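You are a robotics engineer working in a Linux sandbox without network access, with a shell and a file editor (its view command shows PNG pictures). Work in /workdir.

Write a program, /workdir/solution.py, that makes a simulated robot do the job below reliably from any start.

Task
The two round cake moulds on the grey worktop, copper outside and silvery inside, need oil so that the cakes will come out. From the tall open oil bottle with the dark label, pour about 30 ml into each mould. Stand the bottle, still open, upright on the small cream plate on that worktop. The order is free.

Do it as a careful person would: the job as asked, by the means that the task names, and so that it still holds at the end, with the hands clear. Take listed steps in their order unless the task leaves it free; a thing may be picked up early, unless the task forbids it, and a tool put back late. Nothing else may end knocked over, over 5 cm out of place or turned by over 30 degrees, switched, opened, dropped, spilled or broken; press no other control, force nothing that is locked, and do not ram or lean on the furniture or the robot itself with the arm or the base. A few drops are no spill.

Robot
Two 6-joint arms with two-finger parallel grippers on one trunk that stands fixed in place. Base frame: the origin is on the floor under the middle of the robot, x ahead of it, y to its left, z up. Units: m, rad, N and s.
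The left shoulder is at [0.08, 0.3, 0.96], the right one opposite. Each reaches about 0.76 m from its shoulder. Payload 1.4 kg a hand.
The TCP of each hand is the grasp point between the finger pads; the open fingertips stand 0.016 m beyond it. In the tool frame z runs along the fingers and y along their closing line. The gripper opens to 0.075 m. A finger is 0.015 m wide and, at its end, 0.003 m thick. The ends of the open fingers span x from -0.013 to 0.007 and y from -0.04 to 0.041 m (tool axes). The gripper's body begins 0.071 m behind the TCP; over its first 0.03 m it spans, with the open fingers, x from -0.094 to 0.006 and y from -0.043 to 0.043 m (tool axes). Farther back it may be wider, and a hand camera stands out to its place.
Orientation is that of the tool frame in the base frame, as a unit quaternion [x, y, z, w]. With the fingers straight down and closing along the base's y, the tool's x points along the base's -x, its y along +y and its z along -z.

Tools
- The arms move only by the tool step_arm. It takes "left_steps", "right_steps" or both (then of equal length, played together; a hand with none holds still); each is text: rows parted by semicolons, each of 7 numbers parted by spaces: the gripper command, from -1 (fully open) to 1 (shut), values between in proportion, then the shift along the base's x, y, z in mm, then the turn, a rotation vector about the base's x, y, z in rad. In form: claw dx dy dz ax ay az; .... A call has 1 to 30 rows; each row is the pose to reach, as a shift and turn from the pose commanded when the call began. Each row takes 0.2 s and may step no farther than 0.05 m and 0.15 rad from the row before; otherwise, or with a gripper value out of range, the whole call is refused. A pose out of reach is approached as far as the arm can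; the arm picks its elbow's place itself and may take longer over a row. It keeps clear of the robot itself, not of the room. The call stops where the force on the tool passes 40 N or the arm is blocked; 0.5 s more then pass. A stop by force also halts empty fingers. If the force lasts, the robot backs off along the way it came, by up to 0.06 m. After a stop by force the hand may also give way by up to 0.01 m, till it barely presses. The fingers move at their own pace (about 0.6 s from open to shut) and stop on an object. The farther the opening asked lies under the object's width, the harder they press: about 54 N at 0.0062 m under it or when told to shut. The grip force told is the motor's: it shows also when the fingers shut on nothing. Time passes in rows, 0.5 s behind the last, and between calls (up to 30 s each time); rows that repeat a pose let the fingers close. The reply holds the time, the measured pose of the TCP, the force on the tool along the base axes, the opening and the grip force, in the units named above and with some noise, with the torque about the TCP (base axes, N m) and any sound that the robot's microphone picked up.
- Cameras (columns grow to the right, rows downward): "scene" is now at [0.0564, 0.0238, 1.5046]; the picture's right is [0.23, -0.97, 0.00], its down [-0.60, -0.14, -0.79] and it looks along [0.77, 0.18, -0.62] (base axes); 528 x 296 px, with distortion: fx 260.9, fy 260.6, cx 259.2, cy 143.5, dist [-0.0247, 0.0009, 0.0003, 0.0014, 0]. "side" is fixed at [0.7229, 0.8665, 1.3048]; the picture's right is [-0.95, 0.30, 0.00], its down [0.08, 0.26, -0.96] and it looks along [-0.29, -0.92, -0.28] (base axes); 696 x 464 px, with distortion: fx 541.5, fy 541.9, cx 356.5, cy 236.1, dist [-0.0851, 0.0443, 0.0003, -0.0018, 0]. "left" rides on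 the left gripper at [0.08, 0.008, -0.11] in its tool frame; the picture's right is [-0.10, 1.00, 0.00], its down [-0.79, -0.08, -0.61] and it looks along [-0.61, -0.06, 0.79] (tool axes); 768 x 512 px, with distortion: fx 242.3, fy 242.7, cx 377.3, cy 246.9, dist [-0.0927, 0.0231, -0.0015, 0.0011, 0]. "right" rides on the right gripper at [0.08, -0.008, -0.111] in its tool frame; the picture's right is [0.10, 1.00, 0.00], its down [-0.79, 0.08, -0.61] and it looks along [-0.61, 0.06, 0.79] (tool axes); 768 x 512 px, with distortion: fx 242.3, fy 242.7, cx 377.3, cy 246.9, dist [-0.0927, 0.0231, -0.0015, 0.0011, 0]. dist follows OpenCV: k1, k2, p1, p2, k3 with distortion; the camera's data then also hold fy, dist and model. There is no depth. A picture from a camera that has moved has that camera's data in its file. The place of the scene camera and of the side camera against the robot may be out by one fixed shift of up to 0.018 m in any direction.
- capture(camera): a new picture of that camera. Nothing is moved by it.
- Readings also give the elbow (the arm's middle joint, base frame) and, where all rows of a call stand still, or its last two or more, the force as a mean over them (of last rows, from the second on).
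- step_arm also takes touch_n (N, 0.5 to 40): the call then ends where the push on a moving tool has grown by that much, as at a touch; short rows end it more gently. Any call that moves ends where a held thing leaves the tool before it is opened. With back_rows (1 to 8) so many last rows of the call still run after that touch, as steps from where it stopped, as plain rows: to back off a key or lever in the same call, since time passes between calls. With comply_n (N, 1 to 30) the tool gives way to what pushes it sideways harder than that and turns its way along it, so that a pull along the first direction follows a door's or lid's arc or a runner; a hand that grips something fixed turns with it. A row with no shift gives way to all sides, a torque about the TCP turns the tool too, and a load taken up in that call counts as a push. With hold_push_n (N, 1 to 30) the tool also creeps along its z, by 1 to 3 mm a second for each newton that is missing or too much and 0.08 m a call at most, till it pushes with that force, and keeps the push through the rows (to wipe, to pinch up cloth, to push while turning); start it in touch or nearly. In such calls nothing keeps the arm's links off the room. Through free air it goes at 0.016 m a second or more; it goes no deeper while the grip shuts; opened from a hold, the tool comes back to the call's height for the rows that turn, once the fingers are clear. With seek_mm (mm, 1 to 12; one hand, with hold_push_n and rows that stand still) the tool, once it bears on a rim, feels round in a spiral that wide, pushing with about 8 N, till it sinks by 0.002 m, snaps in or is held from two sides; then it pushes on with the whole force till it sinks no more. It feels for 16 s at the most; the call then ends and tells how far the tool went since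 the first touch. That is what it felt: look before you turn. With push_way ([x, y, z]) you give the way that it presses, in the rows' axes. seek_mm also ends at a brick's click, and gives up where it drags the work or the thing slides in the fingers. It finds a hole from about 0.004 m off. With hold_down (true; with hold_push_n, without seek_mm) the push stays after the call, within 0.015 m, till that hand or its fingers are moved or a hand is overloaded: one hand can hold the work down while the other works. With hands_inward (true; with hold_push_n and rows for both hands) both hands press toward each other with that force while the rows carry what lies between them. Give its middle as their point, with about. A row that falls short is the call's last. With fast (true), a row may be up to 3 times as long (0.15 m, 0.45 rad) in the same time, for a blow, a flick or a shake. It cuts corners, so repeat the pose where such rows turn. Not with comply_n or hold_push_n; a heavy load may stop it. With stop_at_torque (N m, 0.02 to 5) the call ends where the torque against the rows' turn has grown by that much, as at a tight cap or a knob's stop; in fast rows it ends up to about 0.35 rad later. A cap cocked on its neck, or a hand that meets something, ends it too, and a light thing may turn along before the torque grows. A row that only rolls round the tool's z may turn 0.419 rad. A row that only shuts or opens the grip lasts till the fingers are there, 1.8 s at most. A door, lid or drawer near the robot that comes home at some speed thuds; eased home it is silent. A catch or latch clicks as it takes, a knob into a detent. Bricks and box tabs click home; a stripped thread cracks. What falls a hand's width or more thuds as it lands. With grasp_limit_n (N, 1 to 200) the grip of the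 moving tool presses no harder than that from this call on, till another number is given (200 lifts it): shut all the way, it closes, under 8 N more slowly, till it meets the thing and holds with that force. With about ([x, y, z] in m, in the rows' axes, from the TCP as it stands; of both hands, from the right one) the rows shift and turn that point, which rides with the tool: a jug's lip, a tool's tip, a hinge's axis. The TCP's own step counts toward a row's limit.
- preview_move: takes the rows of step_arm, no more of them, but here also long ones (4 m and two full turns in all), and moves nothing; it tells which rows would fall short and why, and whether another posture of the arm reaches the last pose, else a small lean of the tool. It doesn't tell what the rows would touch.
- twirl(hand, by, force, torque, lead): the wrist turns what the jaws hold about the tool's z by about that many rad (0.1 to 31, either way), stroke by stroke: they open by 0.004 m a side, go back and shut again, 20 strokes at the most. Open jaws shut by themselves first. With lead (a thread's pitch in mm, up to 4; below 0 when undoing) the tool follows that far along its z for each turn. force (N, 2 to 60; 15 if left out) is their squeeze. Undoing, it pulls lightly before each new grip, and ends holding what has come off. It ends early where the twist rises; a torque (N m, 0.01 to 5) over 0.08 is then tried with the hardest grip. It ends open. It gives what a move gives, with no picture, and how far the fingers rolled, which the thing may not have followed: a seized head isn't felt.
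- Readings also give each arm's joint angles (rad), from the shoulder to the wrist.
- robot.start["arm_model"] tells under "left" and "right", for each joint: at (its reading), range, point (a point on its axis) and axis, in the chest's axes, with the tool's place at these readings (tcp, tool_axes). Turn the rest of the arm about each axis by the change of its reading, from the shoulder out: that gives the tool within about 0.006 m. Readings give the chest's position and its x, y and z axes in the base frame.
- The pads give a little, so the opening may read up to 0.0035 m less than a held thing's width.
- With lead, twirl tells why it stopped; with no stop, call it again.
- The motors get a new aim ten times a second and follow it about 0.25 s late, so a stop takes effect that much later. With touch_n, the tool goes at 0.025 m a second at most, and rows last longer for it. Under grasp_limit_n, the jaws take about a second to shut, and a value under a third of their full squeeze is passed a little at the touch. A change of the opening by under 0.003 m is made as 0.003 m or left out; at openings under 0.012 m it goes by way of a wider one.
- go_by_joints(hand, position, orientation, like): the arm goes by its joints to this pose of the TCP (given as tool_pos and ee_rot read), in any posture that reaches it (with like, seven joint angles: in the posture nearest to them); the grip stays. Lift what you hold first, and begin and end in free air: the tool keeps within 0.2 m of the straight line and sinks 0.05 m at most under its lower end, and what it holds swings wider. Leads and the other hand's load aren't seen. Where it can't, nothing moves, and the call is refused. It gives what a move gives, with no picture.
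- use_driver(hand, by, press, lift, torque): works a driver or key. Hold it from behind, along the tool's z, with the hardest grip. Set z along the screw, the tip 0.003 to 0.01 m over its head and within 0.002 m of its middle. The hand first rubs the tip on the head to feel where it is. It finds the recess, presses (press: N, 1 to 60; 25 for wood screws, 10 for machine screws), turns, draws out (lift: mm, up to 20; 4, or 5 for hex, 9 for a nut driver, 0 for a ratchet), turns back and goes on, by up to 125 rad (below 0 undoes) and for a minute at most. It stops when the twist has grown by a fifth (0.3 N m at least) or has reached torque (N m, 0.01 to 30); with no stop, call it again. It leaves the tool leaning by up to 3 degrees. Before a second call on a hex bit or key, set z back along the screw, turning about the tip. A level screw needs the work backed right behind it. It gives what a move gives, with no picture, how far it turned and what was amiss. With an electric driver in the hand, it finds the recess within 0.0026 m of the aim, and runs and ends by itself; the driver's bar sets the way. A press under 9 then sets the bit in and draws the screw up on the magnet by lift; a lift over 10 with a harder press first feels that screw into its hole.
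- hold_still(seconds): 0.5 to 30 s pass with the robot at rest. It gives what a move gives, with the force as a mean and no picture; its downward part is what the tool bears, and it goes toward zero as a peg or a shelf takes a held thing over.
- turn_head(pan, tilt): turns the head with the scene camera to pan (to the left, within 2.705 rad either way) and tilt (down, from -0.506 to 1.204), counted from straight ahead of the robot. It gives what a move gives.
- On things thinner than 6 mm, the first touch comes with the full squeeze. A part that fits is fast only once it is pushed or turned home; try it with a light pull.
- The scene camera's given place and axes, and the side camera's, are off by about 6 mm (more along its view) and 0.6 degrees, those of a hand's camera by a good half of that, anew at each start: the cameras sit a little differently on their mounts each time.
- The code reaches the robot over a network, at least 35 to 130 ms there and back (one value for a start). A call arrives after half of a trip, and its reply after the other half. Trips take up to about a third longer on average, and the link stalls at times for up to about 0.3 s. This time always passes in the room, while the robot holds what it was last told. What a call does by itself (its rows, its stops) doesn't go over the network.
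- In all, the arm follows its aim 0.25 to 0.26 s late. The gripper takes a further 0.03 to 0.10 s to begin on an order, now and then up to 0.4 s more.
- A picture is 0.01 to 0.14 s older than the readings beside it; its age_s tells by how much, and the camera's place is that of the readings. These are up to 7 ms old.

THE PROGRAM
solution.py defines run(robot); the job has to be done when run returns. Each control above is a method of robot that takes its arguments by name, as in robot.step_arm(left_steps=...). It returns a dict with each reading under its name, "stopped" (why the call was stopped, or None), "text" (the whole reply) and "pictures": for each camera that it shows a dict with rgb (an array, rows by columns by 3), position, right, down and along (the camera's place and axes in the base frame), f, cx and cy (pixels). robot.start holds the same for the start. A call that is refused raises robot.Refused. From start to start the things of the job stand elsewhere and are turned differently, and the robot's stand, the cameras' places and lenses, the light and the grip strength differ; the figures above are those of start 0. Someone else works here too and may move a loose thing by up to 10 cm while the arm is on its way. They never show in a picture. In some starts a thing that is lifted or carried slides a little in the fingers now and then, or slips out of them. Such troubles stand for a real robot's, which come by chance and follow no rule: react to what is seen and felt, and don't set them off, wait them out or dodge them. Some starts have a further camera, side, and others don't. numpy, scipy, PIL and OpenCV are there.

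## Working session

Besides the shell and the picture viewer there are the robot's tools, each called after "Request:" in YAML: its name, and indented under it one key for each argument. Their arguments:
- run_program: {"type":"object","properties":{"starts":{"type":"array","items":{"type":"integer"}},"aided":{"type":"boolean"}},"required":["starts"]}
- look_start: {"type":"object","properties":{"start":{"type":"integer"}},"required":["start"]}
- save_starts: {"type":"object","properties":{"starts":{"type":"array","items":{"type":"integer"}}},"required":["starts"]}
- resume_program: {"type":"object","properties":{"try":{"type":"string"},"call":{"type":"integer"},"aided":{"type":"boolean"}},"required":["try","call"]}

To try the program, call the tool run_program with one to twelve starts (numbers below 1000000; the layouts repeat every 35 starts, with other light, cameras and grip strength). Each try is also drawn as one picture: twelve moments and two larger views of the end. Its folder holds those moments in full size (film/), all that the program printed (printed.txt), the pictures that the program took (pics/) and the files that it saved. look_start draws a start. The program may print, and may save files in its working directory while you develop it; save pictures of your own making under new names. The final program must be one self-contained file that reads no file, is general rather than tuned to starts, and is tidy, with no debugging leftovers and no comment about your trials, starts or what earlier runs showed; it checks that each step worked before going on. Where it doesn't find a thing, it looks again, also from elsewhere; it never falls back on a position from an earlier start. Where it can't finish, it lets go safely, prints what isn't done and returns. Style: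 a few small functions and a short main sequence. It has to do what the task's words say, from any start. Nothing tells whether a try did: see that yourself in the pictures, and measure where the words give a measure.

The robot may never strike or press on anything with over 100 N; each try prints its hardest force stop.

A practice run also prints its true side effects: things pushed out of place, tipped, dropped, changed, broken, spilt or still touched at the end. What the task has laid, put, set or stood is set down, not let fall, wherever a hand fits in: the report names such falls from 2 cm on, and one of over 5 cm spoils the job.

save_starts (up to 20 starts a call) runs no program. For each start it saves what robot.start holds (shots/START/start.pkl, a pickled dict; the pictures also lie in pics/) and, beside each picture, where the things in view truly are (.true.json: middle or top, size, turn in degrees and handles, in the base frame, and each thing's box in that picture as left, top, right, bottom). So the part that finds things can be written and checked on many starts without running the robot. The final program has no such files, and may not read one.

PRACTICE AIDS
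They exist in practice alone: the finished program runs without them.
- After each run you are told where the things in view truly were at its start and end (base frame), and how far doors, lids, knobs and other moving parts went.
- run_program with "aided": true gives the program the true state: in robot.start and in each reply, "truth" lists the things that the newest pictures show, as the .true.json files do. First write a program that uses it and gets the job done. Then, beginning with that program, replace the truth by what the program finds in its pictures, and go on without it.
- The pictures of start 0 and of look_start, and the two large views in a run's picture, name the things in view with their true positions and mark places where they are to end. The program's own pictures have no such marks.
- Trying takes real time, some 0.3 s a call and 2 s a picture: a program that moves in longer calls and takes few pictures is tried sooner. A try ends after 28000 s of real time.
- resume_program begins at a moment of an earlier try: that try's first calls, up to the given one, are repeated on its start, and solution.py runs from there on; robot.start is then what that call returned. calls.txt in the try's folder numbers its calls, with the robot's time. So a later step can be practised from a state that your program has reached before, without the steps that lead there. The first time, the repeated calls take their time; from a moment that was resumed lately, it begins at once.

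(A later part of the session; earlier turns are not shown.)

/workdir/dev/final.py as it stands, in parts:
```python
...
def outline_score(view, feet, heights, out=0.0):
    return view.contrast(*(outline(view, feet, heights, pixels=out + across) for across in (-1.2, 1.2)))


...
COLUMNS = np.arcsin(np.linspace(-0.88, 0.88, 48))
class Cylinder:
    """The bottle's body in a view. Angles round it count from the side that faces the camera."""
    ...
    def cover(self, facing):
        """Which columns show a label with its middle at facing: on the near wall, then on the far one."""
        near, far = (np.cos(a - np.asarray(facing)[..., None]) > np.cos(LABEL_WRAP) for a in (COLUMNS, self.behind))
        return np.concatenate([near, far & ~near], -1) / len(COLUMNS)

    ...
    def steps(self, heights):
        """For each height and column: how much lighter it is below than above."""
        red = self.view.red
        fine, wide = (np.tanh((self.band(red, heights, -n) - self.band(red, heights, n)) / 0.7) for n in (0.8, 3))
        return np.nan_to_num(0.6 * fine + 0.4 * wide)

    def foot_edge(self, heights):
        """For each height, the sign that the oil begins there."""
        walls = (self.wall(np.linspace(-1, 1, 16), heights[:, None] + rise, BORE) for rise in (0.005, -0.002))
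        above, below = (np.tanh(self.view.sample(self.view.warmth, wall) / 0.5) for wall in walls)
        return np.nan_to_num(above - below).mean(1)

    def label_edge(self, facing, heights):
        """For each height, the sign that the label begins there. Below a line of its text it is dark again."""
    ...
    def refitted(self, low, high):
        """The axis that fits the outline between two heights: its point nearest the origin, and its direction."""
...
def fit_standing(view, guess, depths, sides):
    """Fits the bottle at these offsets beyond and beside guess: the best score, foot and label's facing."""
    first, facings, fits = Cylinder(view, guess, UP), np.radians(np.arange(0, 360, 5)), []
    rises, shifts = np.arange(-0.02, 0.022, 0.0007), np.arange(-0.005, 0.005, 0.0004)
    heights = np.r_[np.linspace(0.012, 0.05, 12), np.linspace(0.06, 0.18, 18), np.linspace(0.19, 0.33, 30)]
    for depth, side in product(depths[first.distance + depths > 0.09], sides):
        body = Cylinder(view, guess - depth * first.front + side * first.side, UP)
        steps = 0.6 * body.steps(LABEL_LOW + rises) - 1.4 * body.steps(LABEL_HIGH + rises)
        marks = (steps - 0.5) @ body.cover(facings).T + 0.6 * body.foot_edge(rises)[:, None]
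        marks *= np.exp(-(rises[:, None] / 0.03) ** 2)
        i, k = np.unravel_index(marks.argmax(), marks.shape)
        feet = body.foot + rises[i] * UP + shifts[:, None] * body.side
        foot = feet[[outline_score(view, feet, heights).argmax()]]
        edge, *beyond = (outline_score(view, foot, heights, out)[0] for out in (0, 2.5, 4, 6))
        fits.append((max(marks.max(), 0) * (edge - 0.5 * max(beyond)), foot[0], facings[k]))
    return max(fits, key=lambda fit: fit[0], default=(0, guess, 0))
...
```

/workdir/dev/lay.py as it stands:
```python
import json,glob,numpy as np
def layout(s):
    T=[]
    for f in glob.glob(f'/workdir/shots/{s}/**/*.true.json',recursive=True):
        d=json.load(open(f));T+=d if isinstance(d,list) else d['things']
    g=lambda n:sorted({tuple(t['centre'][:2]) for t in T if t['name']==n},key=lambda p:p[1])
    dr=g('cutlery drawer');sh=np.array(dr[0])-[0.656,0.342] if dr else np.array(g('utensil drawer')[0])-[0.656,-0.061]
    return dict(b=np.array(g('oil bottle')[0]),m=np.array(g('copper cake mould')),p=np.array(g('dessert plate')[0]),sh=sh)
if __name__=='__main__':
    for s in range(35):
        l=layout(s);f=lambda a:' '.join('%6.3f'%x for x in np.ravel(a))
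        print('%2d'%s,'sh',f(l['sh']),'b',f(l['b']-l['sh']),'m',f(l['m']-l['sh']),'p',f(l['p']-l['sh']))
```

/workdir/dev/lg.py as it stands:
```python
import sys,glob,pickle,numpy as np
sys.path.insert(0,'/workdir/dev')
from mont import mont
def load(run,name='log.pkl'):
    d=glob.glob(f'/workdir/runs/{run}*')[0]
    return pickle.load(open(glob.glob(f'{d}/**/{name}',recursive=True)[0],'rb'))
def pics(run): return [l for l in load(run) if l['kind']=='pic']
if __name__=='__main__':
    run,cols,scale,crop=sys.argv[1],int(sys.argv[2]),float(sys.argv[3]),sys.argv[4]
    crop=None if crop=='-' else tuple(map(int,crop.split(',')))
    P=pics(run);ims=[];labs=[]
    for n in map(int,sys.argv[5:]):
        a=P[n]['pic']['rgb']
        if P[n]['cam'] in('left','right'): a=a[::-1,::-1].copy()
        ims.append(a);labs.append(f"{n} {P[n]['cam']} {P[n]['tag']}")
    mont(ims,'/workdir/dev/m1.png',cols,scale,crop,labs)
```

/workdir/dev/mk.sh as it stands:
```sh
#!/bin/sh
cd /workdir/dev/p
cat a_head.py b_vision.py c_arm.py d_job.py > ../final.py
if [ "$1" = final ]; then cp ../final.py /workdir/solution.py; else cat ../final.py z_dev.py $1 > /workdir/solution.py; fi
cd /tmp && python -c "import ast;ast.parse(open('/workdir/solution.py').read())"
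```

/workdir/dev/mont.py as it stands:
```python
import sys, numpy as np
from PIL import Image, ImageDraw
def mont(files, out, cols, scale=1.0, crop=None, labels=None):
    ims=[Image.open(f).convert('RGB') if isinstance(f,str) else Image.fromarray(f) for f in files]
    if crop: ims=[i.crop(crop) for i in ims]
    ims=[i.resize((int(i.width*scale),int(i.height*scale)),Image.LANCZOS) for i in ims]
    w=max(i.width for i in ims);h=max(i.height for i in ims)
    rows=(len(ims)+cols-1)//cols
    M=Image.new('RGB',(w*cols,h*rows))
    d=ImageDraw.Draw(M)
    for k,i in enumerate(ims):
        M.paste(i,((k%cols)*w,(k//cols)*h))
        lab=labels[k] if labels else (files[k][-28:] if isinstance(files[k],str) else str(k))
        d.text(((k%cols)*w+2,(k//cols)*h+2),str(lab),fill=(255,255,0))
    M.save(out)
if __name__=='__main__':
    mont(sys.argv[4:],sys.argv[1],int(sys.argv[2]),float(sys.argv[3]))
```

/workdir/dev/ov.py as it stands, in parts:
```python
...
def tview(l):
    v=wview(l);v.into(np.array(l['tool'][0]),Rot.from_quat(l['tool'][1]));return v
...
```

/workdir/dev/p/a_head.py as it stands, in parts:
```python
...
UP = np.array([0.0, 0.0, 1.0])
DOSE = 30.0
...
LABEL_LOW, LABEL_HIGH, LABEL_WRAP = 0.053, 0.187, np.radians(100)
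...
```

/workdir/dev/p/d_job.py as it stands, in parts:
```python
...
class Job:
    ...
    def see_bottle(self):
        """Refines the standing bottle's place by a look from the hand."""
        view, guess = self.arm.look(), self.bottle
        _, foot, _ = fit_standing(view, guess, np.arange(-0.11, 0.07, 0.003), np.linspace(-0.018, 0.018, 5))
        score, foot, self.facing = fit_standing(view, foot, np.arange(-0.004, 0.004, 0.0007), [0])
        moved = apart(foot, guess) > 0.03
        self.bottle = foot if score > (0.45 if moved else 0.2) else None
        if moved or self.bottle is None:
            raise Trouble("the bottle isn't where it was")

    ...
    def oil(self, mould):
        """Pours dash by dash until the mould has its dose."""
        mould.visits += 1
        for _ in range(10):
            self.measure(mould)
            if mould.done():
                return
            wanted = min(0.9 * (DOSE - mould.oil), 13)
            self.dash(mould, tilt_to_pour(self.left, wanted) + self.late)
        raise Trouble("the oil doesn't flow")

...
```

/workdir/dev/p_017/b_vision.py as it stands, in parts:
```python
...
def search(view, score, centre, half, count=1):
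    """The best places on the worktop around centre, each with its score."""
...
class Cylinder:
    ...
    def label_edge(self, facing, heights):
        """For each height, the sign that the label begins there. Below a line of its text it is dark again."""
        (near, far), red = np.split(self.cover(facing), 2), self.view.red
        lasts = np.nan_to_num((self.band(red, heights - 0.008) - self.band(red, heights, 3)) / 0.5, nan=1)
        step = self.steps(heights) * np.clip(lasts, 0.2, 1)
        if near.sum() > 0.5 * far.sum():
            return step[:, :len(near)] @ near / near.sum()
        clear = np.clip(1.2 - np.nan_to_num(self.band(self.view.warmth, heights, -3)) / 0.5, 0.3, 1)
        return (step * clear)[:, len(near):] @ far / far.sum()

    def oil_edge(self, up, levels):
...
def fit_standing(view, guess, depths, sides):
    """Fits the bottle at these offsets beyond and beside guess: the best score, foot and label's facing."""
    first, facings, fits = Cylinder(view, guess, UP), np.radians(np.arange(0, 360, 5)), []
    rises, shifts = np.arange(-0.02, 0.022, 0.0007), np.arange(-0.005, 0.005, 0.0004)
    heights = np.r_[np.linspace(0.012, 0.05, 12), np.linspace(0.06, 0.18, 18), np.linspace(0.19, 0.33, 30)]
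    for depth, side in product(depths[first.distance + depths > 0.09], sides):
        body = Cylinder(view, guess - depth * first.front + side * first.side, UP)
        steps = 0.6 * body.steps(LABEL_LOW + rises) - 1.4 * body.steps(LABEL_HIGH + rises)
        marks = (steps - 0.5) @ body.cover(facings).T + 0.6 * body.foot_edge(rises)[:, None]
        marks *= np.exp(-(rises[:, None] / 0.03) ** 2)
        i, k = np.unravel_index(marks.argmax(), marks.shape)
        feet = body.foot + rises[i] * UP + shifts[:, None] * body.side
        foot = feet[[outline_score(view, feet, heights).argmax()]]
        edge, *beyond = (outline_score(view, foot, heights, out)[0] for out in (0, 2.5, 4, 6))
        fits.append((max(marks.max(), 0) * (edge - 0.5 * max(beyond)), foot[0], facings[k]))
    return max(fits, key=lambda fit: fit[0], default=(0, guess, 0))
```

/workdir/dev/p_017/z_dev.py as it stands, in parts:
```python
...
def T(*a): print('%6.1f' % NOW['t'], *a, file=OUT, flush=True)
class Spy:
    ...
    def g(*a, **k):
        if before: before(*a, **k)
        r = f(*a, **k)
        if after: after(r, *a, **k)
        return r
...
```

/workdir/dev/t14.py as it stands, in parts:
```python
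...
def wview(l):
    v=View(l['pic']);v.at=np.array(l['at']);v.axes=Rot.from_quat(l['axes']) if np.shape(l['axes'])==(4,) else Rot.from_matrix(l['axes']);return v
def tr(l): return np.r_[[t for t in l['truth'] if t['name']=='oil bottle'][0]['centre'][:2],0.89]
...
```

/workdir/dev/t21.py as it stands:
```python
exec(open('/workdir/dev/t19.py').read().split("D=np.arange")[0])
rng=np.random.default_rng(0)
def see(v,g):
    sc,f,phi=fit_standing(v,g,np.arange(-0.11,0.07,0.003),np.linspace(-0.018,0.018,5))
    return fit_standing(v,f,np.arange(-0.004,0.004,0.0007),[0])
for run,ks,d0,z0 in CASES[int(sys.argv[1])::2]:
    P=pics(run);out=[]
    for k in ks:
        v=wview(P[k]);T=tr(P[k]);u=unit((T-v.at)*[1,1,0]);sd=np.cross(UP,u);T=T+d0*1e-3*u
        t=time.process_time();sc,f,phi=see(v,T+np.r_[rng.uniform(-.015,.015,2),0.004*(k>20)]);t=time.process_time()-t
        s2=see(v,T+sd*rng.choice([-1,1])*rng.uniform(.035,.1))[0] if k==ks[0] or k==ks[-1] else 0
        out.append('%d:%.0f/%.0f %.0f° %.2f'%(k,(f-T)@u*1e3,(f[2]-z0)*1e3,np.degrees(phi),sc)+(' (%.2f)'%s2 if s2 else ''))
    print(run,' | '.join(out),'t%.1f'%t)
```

View /workdir/dev/m1.png

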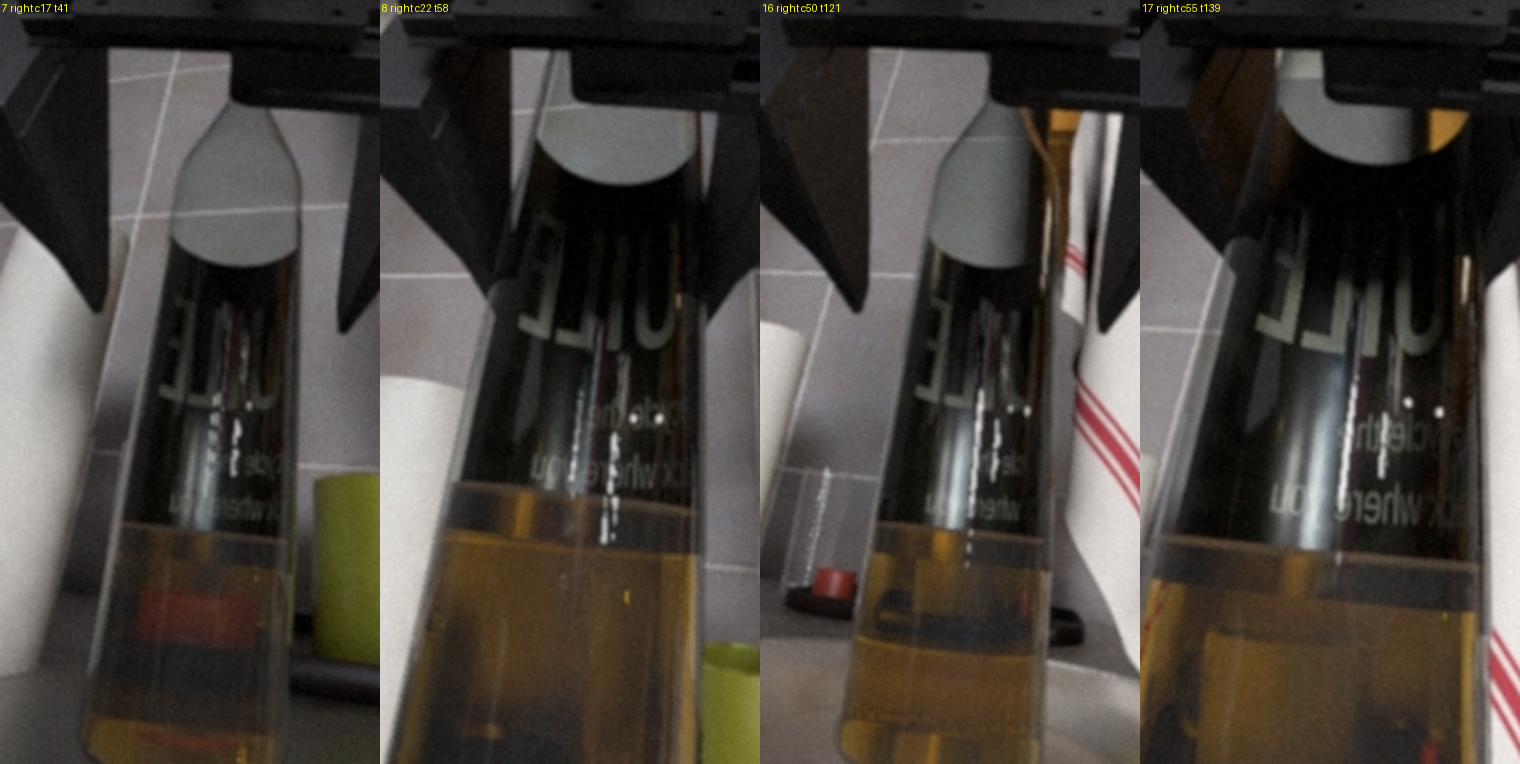

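```bash
cd /workdir && head -12 dev/t8.py; cat > dev/t27.py <<'E'
exec(open('/workdir/dev/ov.py').read().split("if __name__=='__main__':\n    ims")[0])
import glob,os
runs=sorted(os.path.basename(d) for pre in sys.argv[1:] for d in glob.glob(f'/workdir/runs/{pre}*'))
for run in runs:
    P=pics(run);out=[];last=None
    for k,l in enumerate(P):
        if 'foot' not in l or l['foot'] is None or 'tool' not in l: continue
        v=tview(l);grip=-l['foot']@l['axis']
        mid,axis=Cylinder(v,l['foot'],l['axis']).refitted(grip-0.09,grip-0.008)
        c=Cylinder(v,mid,axis);g=np.arange(0.105,0.16,0.0002)
        e=c.label_edge(l['facing'],LABEL_LOW-g);near,far=np.split(c.cover(l['facing']),2)
        top=-c.steps(LABEL_HIGH-g)[:,48:]@far/max(far.sum(),1e-6)
        tilt=np.degrees(np.arccos(Rot.from_quat(l['tool'][1]).apply(axis)[2]))
        key=(int(tilt/30),far.sum()>.5)
        s='%d t%.0f f%.1f low %.0f %.2f top%+.0f %.2f'%(k,tilt,far.sum(),g[e.argmax()]*1e3,e.max(),(g[top.argmax()]-g[e.argmax()])*1e3,top.max())
        if sum(o[0]==key for o in out)<1 or e.max()<0.27: out.append((key,s))
    print(run,' | '.join(o[1] for o in out))
E
python dev/t27.py 017 018
```

```text
import sys,pickle,numpy as np,time
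sys.path.insert(0,'/workdir/dev')
from lg import load,pics
from lay import layout
for f in 'a_head b_vision c_arm'.split(): exec(open(f'/workdir/dev/p/{f}.py').read())
np.set_printoptions(precision=1,suppress=True,linewidth=170)
class Fake:
    def __init__(s,n): s.start=pickle.load(open(f'/workdir/shots/{n}/start.pkl','rb'))
    def capture(s,camera): return {'pictures':{camera:s.pic}}
for n in (8,10,14,16,25,29):
    rb=Fake(n);A=Arm(rb,'right');lay=layout(n);T=[np.r_[p,0.89] for p in (lay['b'],*lay['m'],lay['p'])]
    for l in load(f'006_start{n}'):
017_start11 8 t1 f0.0 low 117 0.53 top-12 0.00 | 9 t47 f0.0 low 116 0.60 top-11 0.00 | 11 t88 f0.0 low 116 0.87 top-11 0.00 | 21 t90 f0.0 low 115 0.94 top-10 0.00
017_start29 8 t2 f0.9 low 119 0.45 top+14 0.62 | 9 t48 f0.9 low 128 0.31 top+1 0.69 | 11 t87 f0.9 low 128 0.52 top+1 0.40 | 20 t41 f0.9 low 128 0.22 top+0 0.57 | 33 t91 f0.9 low 128 0.58 top-1 0.38
017_start32 11 t2 f0.0 low 122 0.59 top-17 0.00 | 12 t48 f0.0 low 122 0.80 top-17 0.00 | 14 t89 f0.0 low 122 0.84 top-17 0.00 | 51 t6 f0.0 low 137 0.12 top-32 0.00 | 82 t6 f0.0 low 110 0.07 top-5 0.00
018_start32 8 t1 f0.0 low 125 0.64 top-20 0.00 | 9 t48 f0.0 low 126 0.67 top-21 0.00 | 11 t89 f0.0 low 125 0.79 top-20 0.00 | 23 t93 f0.0 low 125 0.93 top-20 0.00
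018_start40 8 t1 f0.0 low 119 0.65 top-14 0.00 | 9 t48 f0.0 low 120 0.67 top-15 0.00 | 11 t89 f0.0 low 119 0.76 top-14 0.00 | 29 t92 f0.0 low 118 0.86 top-13 0.00
018_start42 8 t1 f0.0 low 122 0.68 top-17 0.00 | 9 t48 f0.0 low 122 0.74 top-17 0.00 | 11 t88 f0.0 low 121 0.84 top-16 0.00 | 13 t90 f0.0 low 121 0.80 top-16 0.00
018_start43 8 t2 f0.0 low 120 0.48 top-15 0.00 | 9 t48 f0.0 low 121 0.65 top-16 0.00 | 11 t87 f0.0 low 120 0.86 top-15 0.00 | 28 t90 f0.0 low 120 0.94 top-15 0.00
018_start48 8 t0 f0.0 low 120 0.74 top-15 0.00 | 9 t48 f0.0 low 121 0.72 top-16 0.00 | 11 t89 f0.0 low 121 0.83 top-16 0.00 | 21 t92 f0.0 low 116 0.92 top-11 0.00
018_start54 8 t1 f0.9 low 109 0.21 top+15 0.75 | 18 t47 f0.9 low 132 0.32 top+3 0.59 | 47 t3 f1.0 low 127 0.25 top-4 0.50 | 68 t4 f1.0 low 120 0.26 top-4 0.52 | 101 t42 f0.9 low 132 0.26 top+2 0.61 | 102 t87 f0.9 low 132 0.55 top+0 0.45
```

```bash
cd /workdir && cat > dev/ed.py <<'E'
A,B,C,D=['/workdir/dev/p/'+n for n in ('a_head.py','b_vision.py','c_arm.py','d_job.py')]
def sub(path, old, new):
    s=open(path).read(); assert s.count(old)==1,(path,old,s.count(old)); open(path,'w').write(s.replace(old,new))
E
python - <<'E'
exec(open('/workdir/dev/ed.py').read())
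sub(B,'''        """For each height, the sign that the label begins there. Below a line of its text it is dark again."""
''','''        """For each height, the sign that the label begins there. Below a line of its text it is dark again.

        On the far wall the oil's surface looks much like that edge, so there the label's top counts too.
        """
''')
sub(B,'''        return (step * clear)[:, len(near):] @ far / far.sum()
''','''        top = -self.steps(heights + LABEL_HIGH - LABEL_LOW)[:, len(near):] @ far
        top = maximum_filter1d(top, int(0.01 / abs(heights[1] - heights[0])))
        return ((step * clear)[:, len(near):] @ far + 0.5 * top) / far.sum()
''')
sub(B,"marks *= np.exp(-(rises[:, None] / 0.03) ** 2)","marks *= np.exp(-(rises[:, None] / (0.12 * max(first.distance - 0.09, 0.06))) ** 2)")
E
python dev/t27.py 017_start29 018_start54; python - <<'E'
import json,glob
o=[]
for s in range(35):
    for f in glob.glob(f'/workdir/shots/{s}/**/*.true.json',recursive=True):
        d=json.load(open(f));T=d if isinstance(d,list) else d['things']
        b=[t for t in T if t['name']=='oil bottle']
        if b: o.append('%d:%s'%(s,[v for k,v in b[0].items() if 'turn' in k or 'yaw' in k][0]));break
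print(*o)
E
cat > dev/t28.py <<'E'
# replay standing fits of runs in sequence
exec(open('/workdir/dev/t14.py').read().split("if __name__")[0])
import glob,os,re
runs=sorted(os.path.basename(d) for pre in sys.argv[1:] for d in glob.glob(f'/workdir/runs/{pre}*'))
for run in runs:
    P=pics(run);L=open(f'/workdir/runs/{run}/trace.txt').read().split('\n');out=[];z=0.89;n=0
    for a,b in zip(L,L[1:]):
        if '== pick_up' in a and n==0: z=0.89
        if '== let_go' in a: z=0.895
        if 'standing e' in b and n<8:
            n+=1;k=int(re.search(r'pic (\d+)',a)[1]);v=wview(P[k]);T=tr(P[k]);g=np.r_[T[:2]+0.004,z]
            _,f,_=fit_standing(v,g,np.arange(-0.11,0.07,0.003),np.linspace(-0.018,0.018,5))
            sc,f,phi=fit_standing(v,f,np.arange(-0.004,0.004,0.0007),[0]);z=f[2]
            out.append('%d:%.0f/%.0f %.0f° %.2f'%(k,(f-T)[0]*1e3,(f[2]-.89)*1e3,np.degrees(phi),sc))
    print(run,' | '.join(out))
E
(python dev/t28.py 017_start29 018_start54 018_start32 > /tmp/a.txt &  python dev/t28.py 018_start4 > /tmp/b.txt; wait; cat /tmp/a.txt /tmp/b.txt)
```

```text
017_start29 8 t2 f0.9 low 119 0.44 top+14 0.62 | 9 t48 f0.9 low 128 0.66 top+1 0.69 | 11 t87 f0.9 low 128 0.72 top+1 0.40 | 33 t91 f0.9 low 128 0.77 top-1 0.38
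018_start54 8 t1 f0.9 low 122 0.48 top+2 0.75 | 18 t47 f0.9 low 132 0.62 top+3 0.59 | 102 t87 f0.9 low 132 0.77 top+0 0.45
0:-83.0 1:-90.0 2:-58.0 3:-90.0 4:-90.0 5:-82.0 6:-1.0 7:-90.0 8:-42.0 9:-90.0 10:81.0 11:2.0 12:-90.0 13:-97.0 14:-2.0 15:107.0 16:-95.0 17:-90.0 18:-1.0 19:81.0 20:-179.0 21:-176.0 22:-82.0 23:-90.0 24:-90.0 25:178.0 26:-90.0 27:-16.0 28:1.0 29:104.0 30:-90.0 31:-90.0 32:-43.0 33:96.0 34:-90.0
017_start29 5:-8/3 165° 0.50 | 6:-10/3 165° 0.47 | 7:2/9 165° 0.41 | 40:-12/7 165° 0.47
018_start32 5:-5/5 0° 1.01 | 6:-9/3 0° 0.86 | 7:-10/4 0° 0.79 | 44:-4/10 0° 0.65
018_start54 5:6/-1 155° 0.49 | 6:7/1 160° 0.60 | 7:1/-2 160° 0.41 | 12:5/3 155° 0.50 | 14:5/5 155° 0.45 | 15:3/3 155° 0.49 | 16:4/4 155° 0.22 | 22:4/3 165° 0.53
018_start40 5:-7/4 0° 0.98 | 6:-8/3 0° 1.01 | 7:-10/3 0° 0.73 | 40:-7/7 0° 0.66
018_start42 5:-3/1 0° 1.17 | 6:-0/3 0° 1.14 | 7:-4/0 0° 0.84 | 41:-5/6 0° 0.78
018_start43 5:-3/4 0° 0.81 | 6:-4/4 40° 0.88 | 7:-9/2 0° 0.57 | 39:-2/10 315° 0.70
018_start48 5:8/-0 0° 1.09 | 6:4/-0 0° 1.17 | 7:3/-0 0° 0.84 | 36:6/4 0° 0.71
```

```bash
cd /workdir && python - <<'E'
exec(open('/workdir/dev/ed.py').read())
sub(B,"marks *= np.exp(-(rises[:, None] / (0.12 * max(first.distance - 0.09, 0.06))) ** 2)","marks *= np.exp(-(rises[:, None] / doubt) ** 2) * (0.5 + 0.5 * np.exp(-(depth / doubt) ** 2))")
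sub(B,"""    for depth, side in product(depths[first""","""    doubt = 0.12 * max(first.distance - 0.09, 0.06)
    for depth, side in product(depths[first""")
s=open('/workdir/dev/t28.py').read()
s=s.replace("z=0.89;n=0","z=0.89;n=0;e=0.004").replace("z=0.89\n","z=0.89;e=0.004\n").replace("g=np.r_[T[:2]+0.004,z]","g=np.r_[T[:2]+e,z]").replace("z=f[2]\n","z=f[2];e=(f-T)[:2]\n")
open('/workdir/dev/t28.py','w').write(s)
E
(python dev/t28.py 017_start29 018_start54 016_start10 > /tmp/a.txt &  python dev/t28.py 018_start43 016_start29 015_start10 > /tmp/b.txt; wait; cat /tmp/a.txt /tmp/b.txt)
```

```text
016_start10 5:7/4 160° 1.10 | 6:6/5 160° 0.72 | 7:6/5 200° 0.35 | 41:1/5 160° 0.60 | 45:7/7 165° 0.73 | 46:0/5 160° 0.64 | 47:-0/5 160° 0.44 | 52:-1/5 165° 0.49
017_start29 5:-7/3 165° 0.50 | 6:-10/3 165° 0.47 | 7:-13/1 165° 0.37 | 40:-12/7 165° 0.46
018_start54 5:6/-1 155° 0.48 | 6:7/1 160° 0.59 | 7:2/-1 155° 0.40 | 12:3/3 155° 0.49 | 14:5/5 155° 0.44 | 15:3/3 155° 0.50 | 16:4/4 155° 0.22 | 22:4/3 165° 0.53
015_start10 5:5/3 160° 1.08 | 6:5/5 155° 0.70 | 7:6/6 150° 0.40
016_start29 5:-9/2 165° 0.52 | 6:3/8 165° 0.48 | 7:1/10 200° 0.35 | 46:-14/6 165° 0.35 | 49:-13/7 165° 0.42 | 50:-13/7 165° 0.38 | 51:-14/6 165° 0.39 | 66:-12/7 165° 0.25
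018_start43 5:-3/4 0° 0.81 | 6:-5/4 40° 0.88 | 7:-8/2 0° 0.57 | 39:-5/8 40° 0.70
```

```bash
cd /workdir && cat > dev/t29.py <<'E'
exec(open('/workdir/dev/ov.py').read().split("if __name__=='__main__':\n    ims")[0])
def profile(view,guess):
    first,facings=Cylinder(view,guess,UP),np.radians(np.arange(0,360,5))
    rises,shifts=np.arange(-0.02,0.022,0.0007),np.arange(-0.008,0.008,0.0004)
    heights=np.r_[np.linspace(0.012,0.05,12),np.linspace(0.06,0.18,18),np.linspace(0.19,0.33,30)]
    for depth in np.arange(-0.006,0.026,0.003):
        body=Cylinder(view,guess-depth*first.front,UP)
        feet=body.foot+shifts[:,None]*body.side;body=Cylinder(view,feet[outline_score(view,feet,heights).argmax()],UP)
        lo,hi,ft=body.steps(LABEL_LOW+rises)@body.cover(facings).T,-body.steps(LABEL_HIGH+rises)@body.cover(facings).T,body.foot_edge(rises)
        marks=0.6*lo+1.4*hi-0.5*body.cover(facings).sum(1)+0.6*ft[:,None]
        i,k=np.unravel_index(marks.argmax(),marks.shape)
        foot=(body.foot+rises[i]*UP)[None]
        e=[outline_score(view,foot,heights,o)[0] for o in (0,2.5,4,6)]
        neck=outline_score(view,foot,np.linspace(0.215,0.3,30))[0]
        print('  d%3.0f z%3.0f lo %.2f hi %.2f ft %.2f m %.2f out'%(depth*1e3,rises[i]*1e3,lo[i,k],hi[i,k],ft[i],marks.max()),*['%.2f'%x for x in e],'neck %.2f'%neck,'-> %.2f'%(marks.max()*(e[0]-0.5*max(e[1:]))))
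for run,k,dx,z in (('016_start29',6,-0.012,0.893),('018_start54',16,0.003,0.893)):
    l=pics(run)[k];print(run,k);profile(wview(l),np.r_[tr(l)[:2]+[dx,0],z])
E
python dev/t29.py; python dev/lg.py 016_start29 3 2.2 280,130,470,512 5 6 7
```

```text
016_start29 6
  d -6 z -3 lo -0.03 hi 0.77 ft 0.00 m 0.57 out 0.78 0.21 0.17 0.15 neck 0.77 -> 0.38
  d -3 z -2 lo -0.03 hi 0.79 ft 0.00 m 0.59 out 0.83 0.28 0.18 0.18 neck 0.84 -> 0.41
  d  0 z -1 lo -0.12 hi 0.78 ft 0.00 m 0.52 out 0.82 0.34 0.17 0.17 neck 0.78 -> 0.34
  d  3 z  0 lo -0.40 hi 0.81 ft 0.00 m 0.39 out 0.79 0.46 0.20 0.18 neck 0.67 -> 0.22
  d  6 z  3 lo -0.15 hi 0.70 ft 0.00 m 0.39 out 0.76 0.51 0.25 0.19 neck 0.64 -> 0.20
  d  9 z  4 lo 0.23 hi 0.78 ft 0.00 m 0.73 out 0.67 0.62 0.29 0.19 neck 0.48 -> 0.26
  d 12 z  4 lo 0.55 hi 0.80 ft 0.00 m 0.96 out 0.70 0.52 0.39 0.23 neck 0.49 -> 0.42
  d 15 z  5 lo 0.69 hi 0.81 ft 0.00 m 1.05 out 0.69 0.57 0.43 0.28 neck 0.43 -> 0.42
  d 18 z  6 lo 0.63 hi 0.78 ft 0.00 m 0.97 out 0.67 0.63 0.47 0.32 neck 0.48 -> 0.34
  d 21 z  8 lo 0.17 hi 0.78 ft 0.00 m 0.70 out 0.60 0.62 0.48 0.45 neck 0.31 -> 0.20
  d 24 z  9 lo 0.03 hi 0.78 ft -0.01 m 0.60 out 0.59 0.63 0.55 0.46 neck 0.31 -> 0.17
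018_start54 16
  d -6 z -3 lo -0.03 hi 0.49 ft 0.00 m 0.18 out 0.66 0.59 0.43 0.33 neck 0.64 -> 0.07
  d -3 z -1 lo 0.15 hi 0.55 ft 0.00 m 0.37 out 0.68 0.42 0.34 0.36 neck 0.83 -> 0.17
  d  0 z  0 lo 0.26 hi 0.55 ft 0.00 m 0.44 out 0.72 0.43 0.32 0.35 neck 0.74 -> 0.23
  d  3 z  2 lo 0.15 hi 0.57 ft 0.00 m 0.39 out 0.70 0.53 0.38 0.32 neck 0.61 -> 0.17
  d  6 z  4 lo -0.04 hi 0.59 ft 0.04 m 0.32 out 0.79 0.59 0.39 0.34 neck 0.72 -> 0.16
  d  9 z  6 lo -0.05 hi 0.58 ft 0.01 m 0.29 out 0.79 0.63 0.47 0.35 neck 0.72 -> 0.14
  d 12 z  7 lo -0.11 hi 0.60 ft 0.00 m 0.28 out 0.78 0.64 0.46 0.35 neck 0.72 -> 0.13
  d 15 z 11 lo 0.43 hi 0.43 ft 0.05 m 0.38 out 0.78 0.64 0.51 0.38 neck 0.73 -> 0.17
  d 18 z 11 lo 0.41 hi 0.59 ft 0.04 m 0.60 out 0.81 0.61 0.53 0.41 neck 0.73 -> 0.30
  d 21 z 13 lo 0.52 hi 0.61 ft 0.04 m 0.69 out 0.81 0.63 0.57 0.46 neck 0.69 -> 0.34
  d 24 z 14 lo 0.46 hi 0.54 ft 0.03 m 0.55 out 0.80 0.63 0.50 0.46 neck 0.66 -> 0.27
```

View /workdir/dev/m1.png

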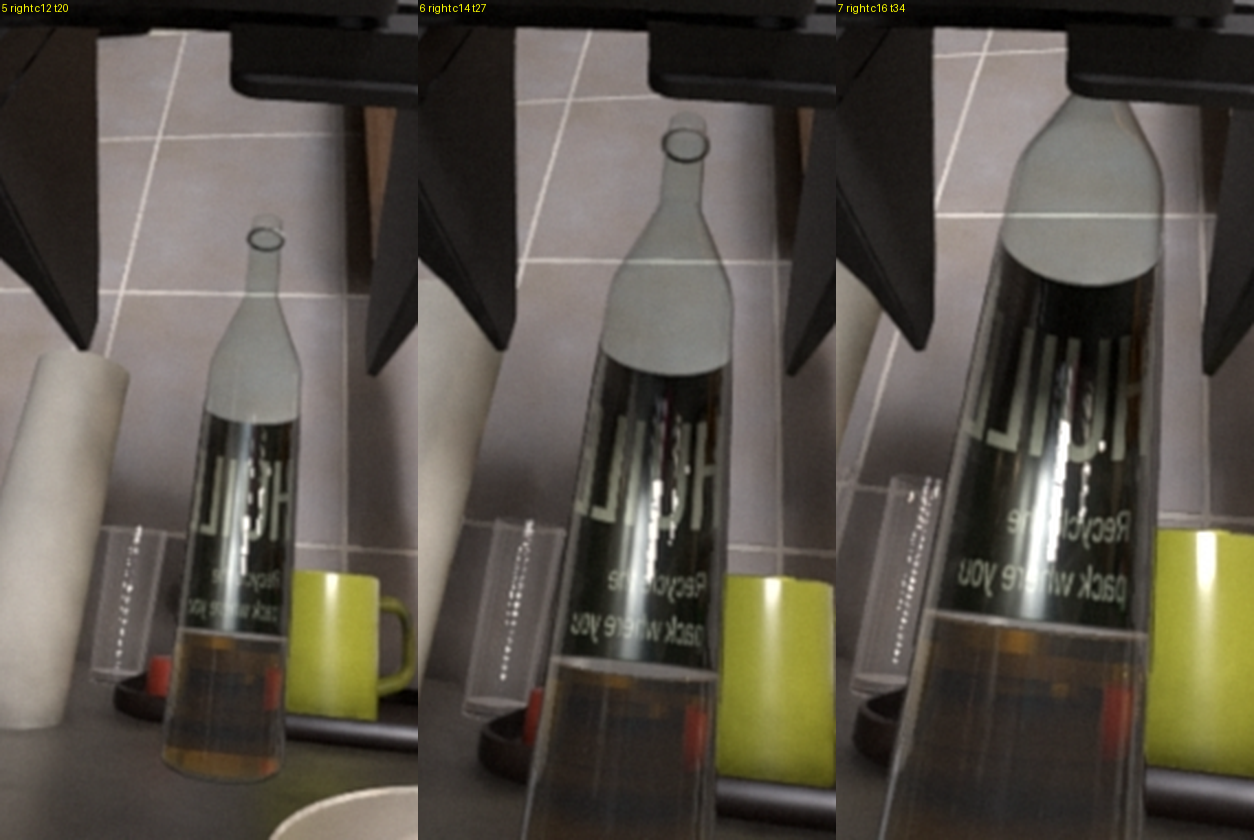

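```bash
cd /workdir && python - <<'E'
exec(open('/workdir/dev/ed.py').read())
sub(B,"""        steps = 0.6 * body.steps(LABEL_LOW + rises) - 1.4 * body.steps(LABEL_HIGH + rises)
        marks = (steps - 0.5) @ body.cover(facings).T + 0.6 * body.foot_edge(rises)[:, None]
""","""        low, high = body.steps(LABEL_LOW + rises) - 0.25, -body.steps(LABEL_HIGH + rises) - 0.25
        steps = np.repeat([0.6, 0.1], len(COLUMNS)) * low + 1.4 * high
        marks = steps @ body.cover(facings).T + 0.6 * body.foot_edge(rises)[:, None]
""")
E
(python dev/t28.py 017_start29 018_start54 016_start10 > /tmp/a.txt &  python dev/t28.py 018_start43 016_start29 015_start10 > /tmp/b.txt; wait; cat /tmp/a.txt /tmp/b.txt); (python dev/t21.py 0 > /tmp/a.txt & python dev/t21.py 1 > /tmp/b.txt; wait; cat /tmp/a.txt /tmp/b.txt) 2>&1 | tail -14
```

```text
016_start10 5:7/4 160° 0.96 | 6:3/3 155° 0.58 | 7:-1/1 150° 0.41 | 41:1/5 160° 0.51 | 45:6/7 165° 0.71 | 46:8/9 165° 0.54 | 47:3/7 200° 0.32 | 52:-3/4 165° 0.46
017_start29 5:-6/3 165° 0.64 | 6:-10/3 165° 0.54 | 7:-13/1 165° 0.44 | 40:-12/7 165° 0.38
018_start54 5:10/1 160° 0.57 | 6:7/1 160° 0.64 | 7:10/2 160° 0.37 | 12:3/3 155° 0.51 | 14:6/5 155° 0.47 | 15:4/3 155° 0.48 | 16:4/4 155° 0.23 | 22:4/3 165° 0.52
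015_start10 5:5/3 160° 0.95 | 6:3/3 155° 0.58 | 7:-2/2 150° 0.42
016_start29 5:-9/3 165° 0.67 | 6:-13/2 165° 0.52 | 7:-16/1 165° 0.37 | 46:-14/6 165° 0.28 | 49:-14/7 165° 0.35 | 50:-7/10 165° 0.38 | 51:-14/7 165° 0.29 | 66:-7/8 165° 0.27
018_start43 5:-3/4 0° 0.81 | 6:-5/4 40° 0.88 | 7:-8/2 0° 0.57 | 39:-5/8 40° 0.70
016_start10 5:2/-1 160° 0.97 (0.09) | 6:-2/-2 155° 0.58 | 7:-6/-4 150° 0.41 (0.04) t6.0
016_start29 5:4/-3 165° 0.67 | 6:-5/-5 165° 0.47 | 7:-5/-5 165° 0.38 (0.01) t5.7
016_start32 5:5/2 0° 1.00 (0.07) | 6:1/0 0° 0.86 | 7:-1/-0 0° 0.77 (0.03) t6.5
006_start8 2:5/2 0° 0.70 | 3:-5/-4 45° 0.30 t5.2
006_start16 2:3/1 0° 1.21 (0.01) | 3:0/0 0° 0.98 (0.01) t6.0
013_start10 22:0/1 155° 0.54 (0.04) | 25:-1/-0 155° 0.38 (0.03) t7.5
016_start10 45:6/2 165° 0.70 (0.15) | 46:7/4 165° 0.55 | 47:-0/0 200° 0.35 | 41:-0/-0 160° 0.50 | 52:9/3 165° 0.43 t7.8
016_start29 46:-3/-1 165° 0.26 (0.01) | 49:-1/1 165° 0.35 | 50:6/3 165° 0.38 | 51:-3/-1 165° 0.30 | 66:4/2 165° 0.27 | 67:0/2 165° 0.39 | 68:5/3 165° 0.42 | 69:-1/-0 165° 0.32 | 74:3/1 165° 0.43 | 75:2/2 165° 0.45 | 77:1/3 165° 0.35 | 78:13/6 165° 0.32 | 79:-1/1 165° 0.32 (0.08) t5.4
015_start3 5:4/1 0° 0.96 | 6:2/2 0° 1.07 | 7:-1/1 0° 0.71 (0.04) t6.2
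006_start14 2:-1/-1 70° 0.49 (0.01) | 3:-0/-0 65° 0.50 t6.3
006_start25 2:-0/0 260° 0.57 (0.05) | 3:-0/-1 260° 0.57 (0.03) t7.5
```

```bash
cd /workdir && python - <<'E'
exec(open('/workdir/dev/ed.py').read())
sub(D,"(0.45 if moved else 0.2)","(0.45 if moved else 0.16)")
sub(D,"wanted = min(0.9 * (DOSE - mould.oil), 13)","wanted = min(0.8 * (DOSE + 0.5 - mould.oil), 13)")
E
sh dev/mk.sh
```

```text
(no output)
```

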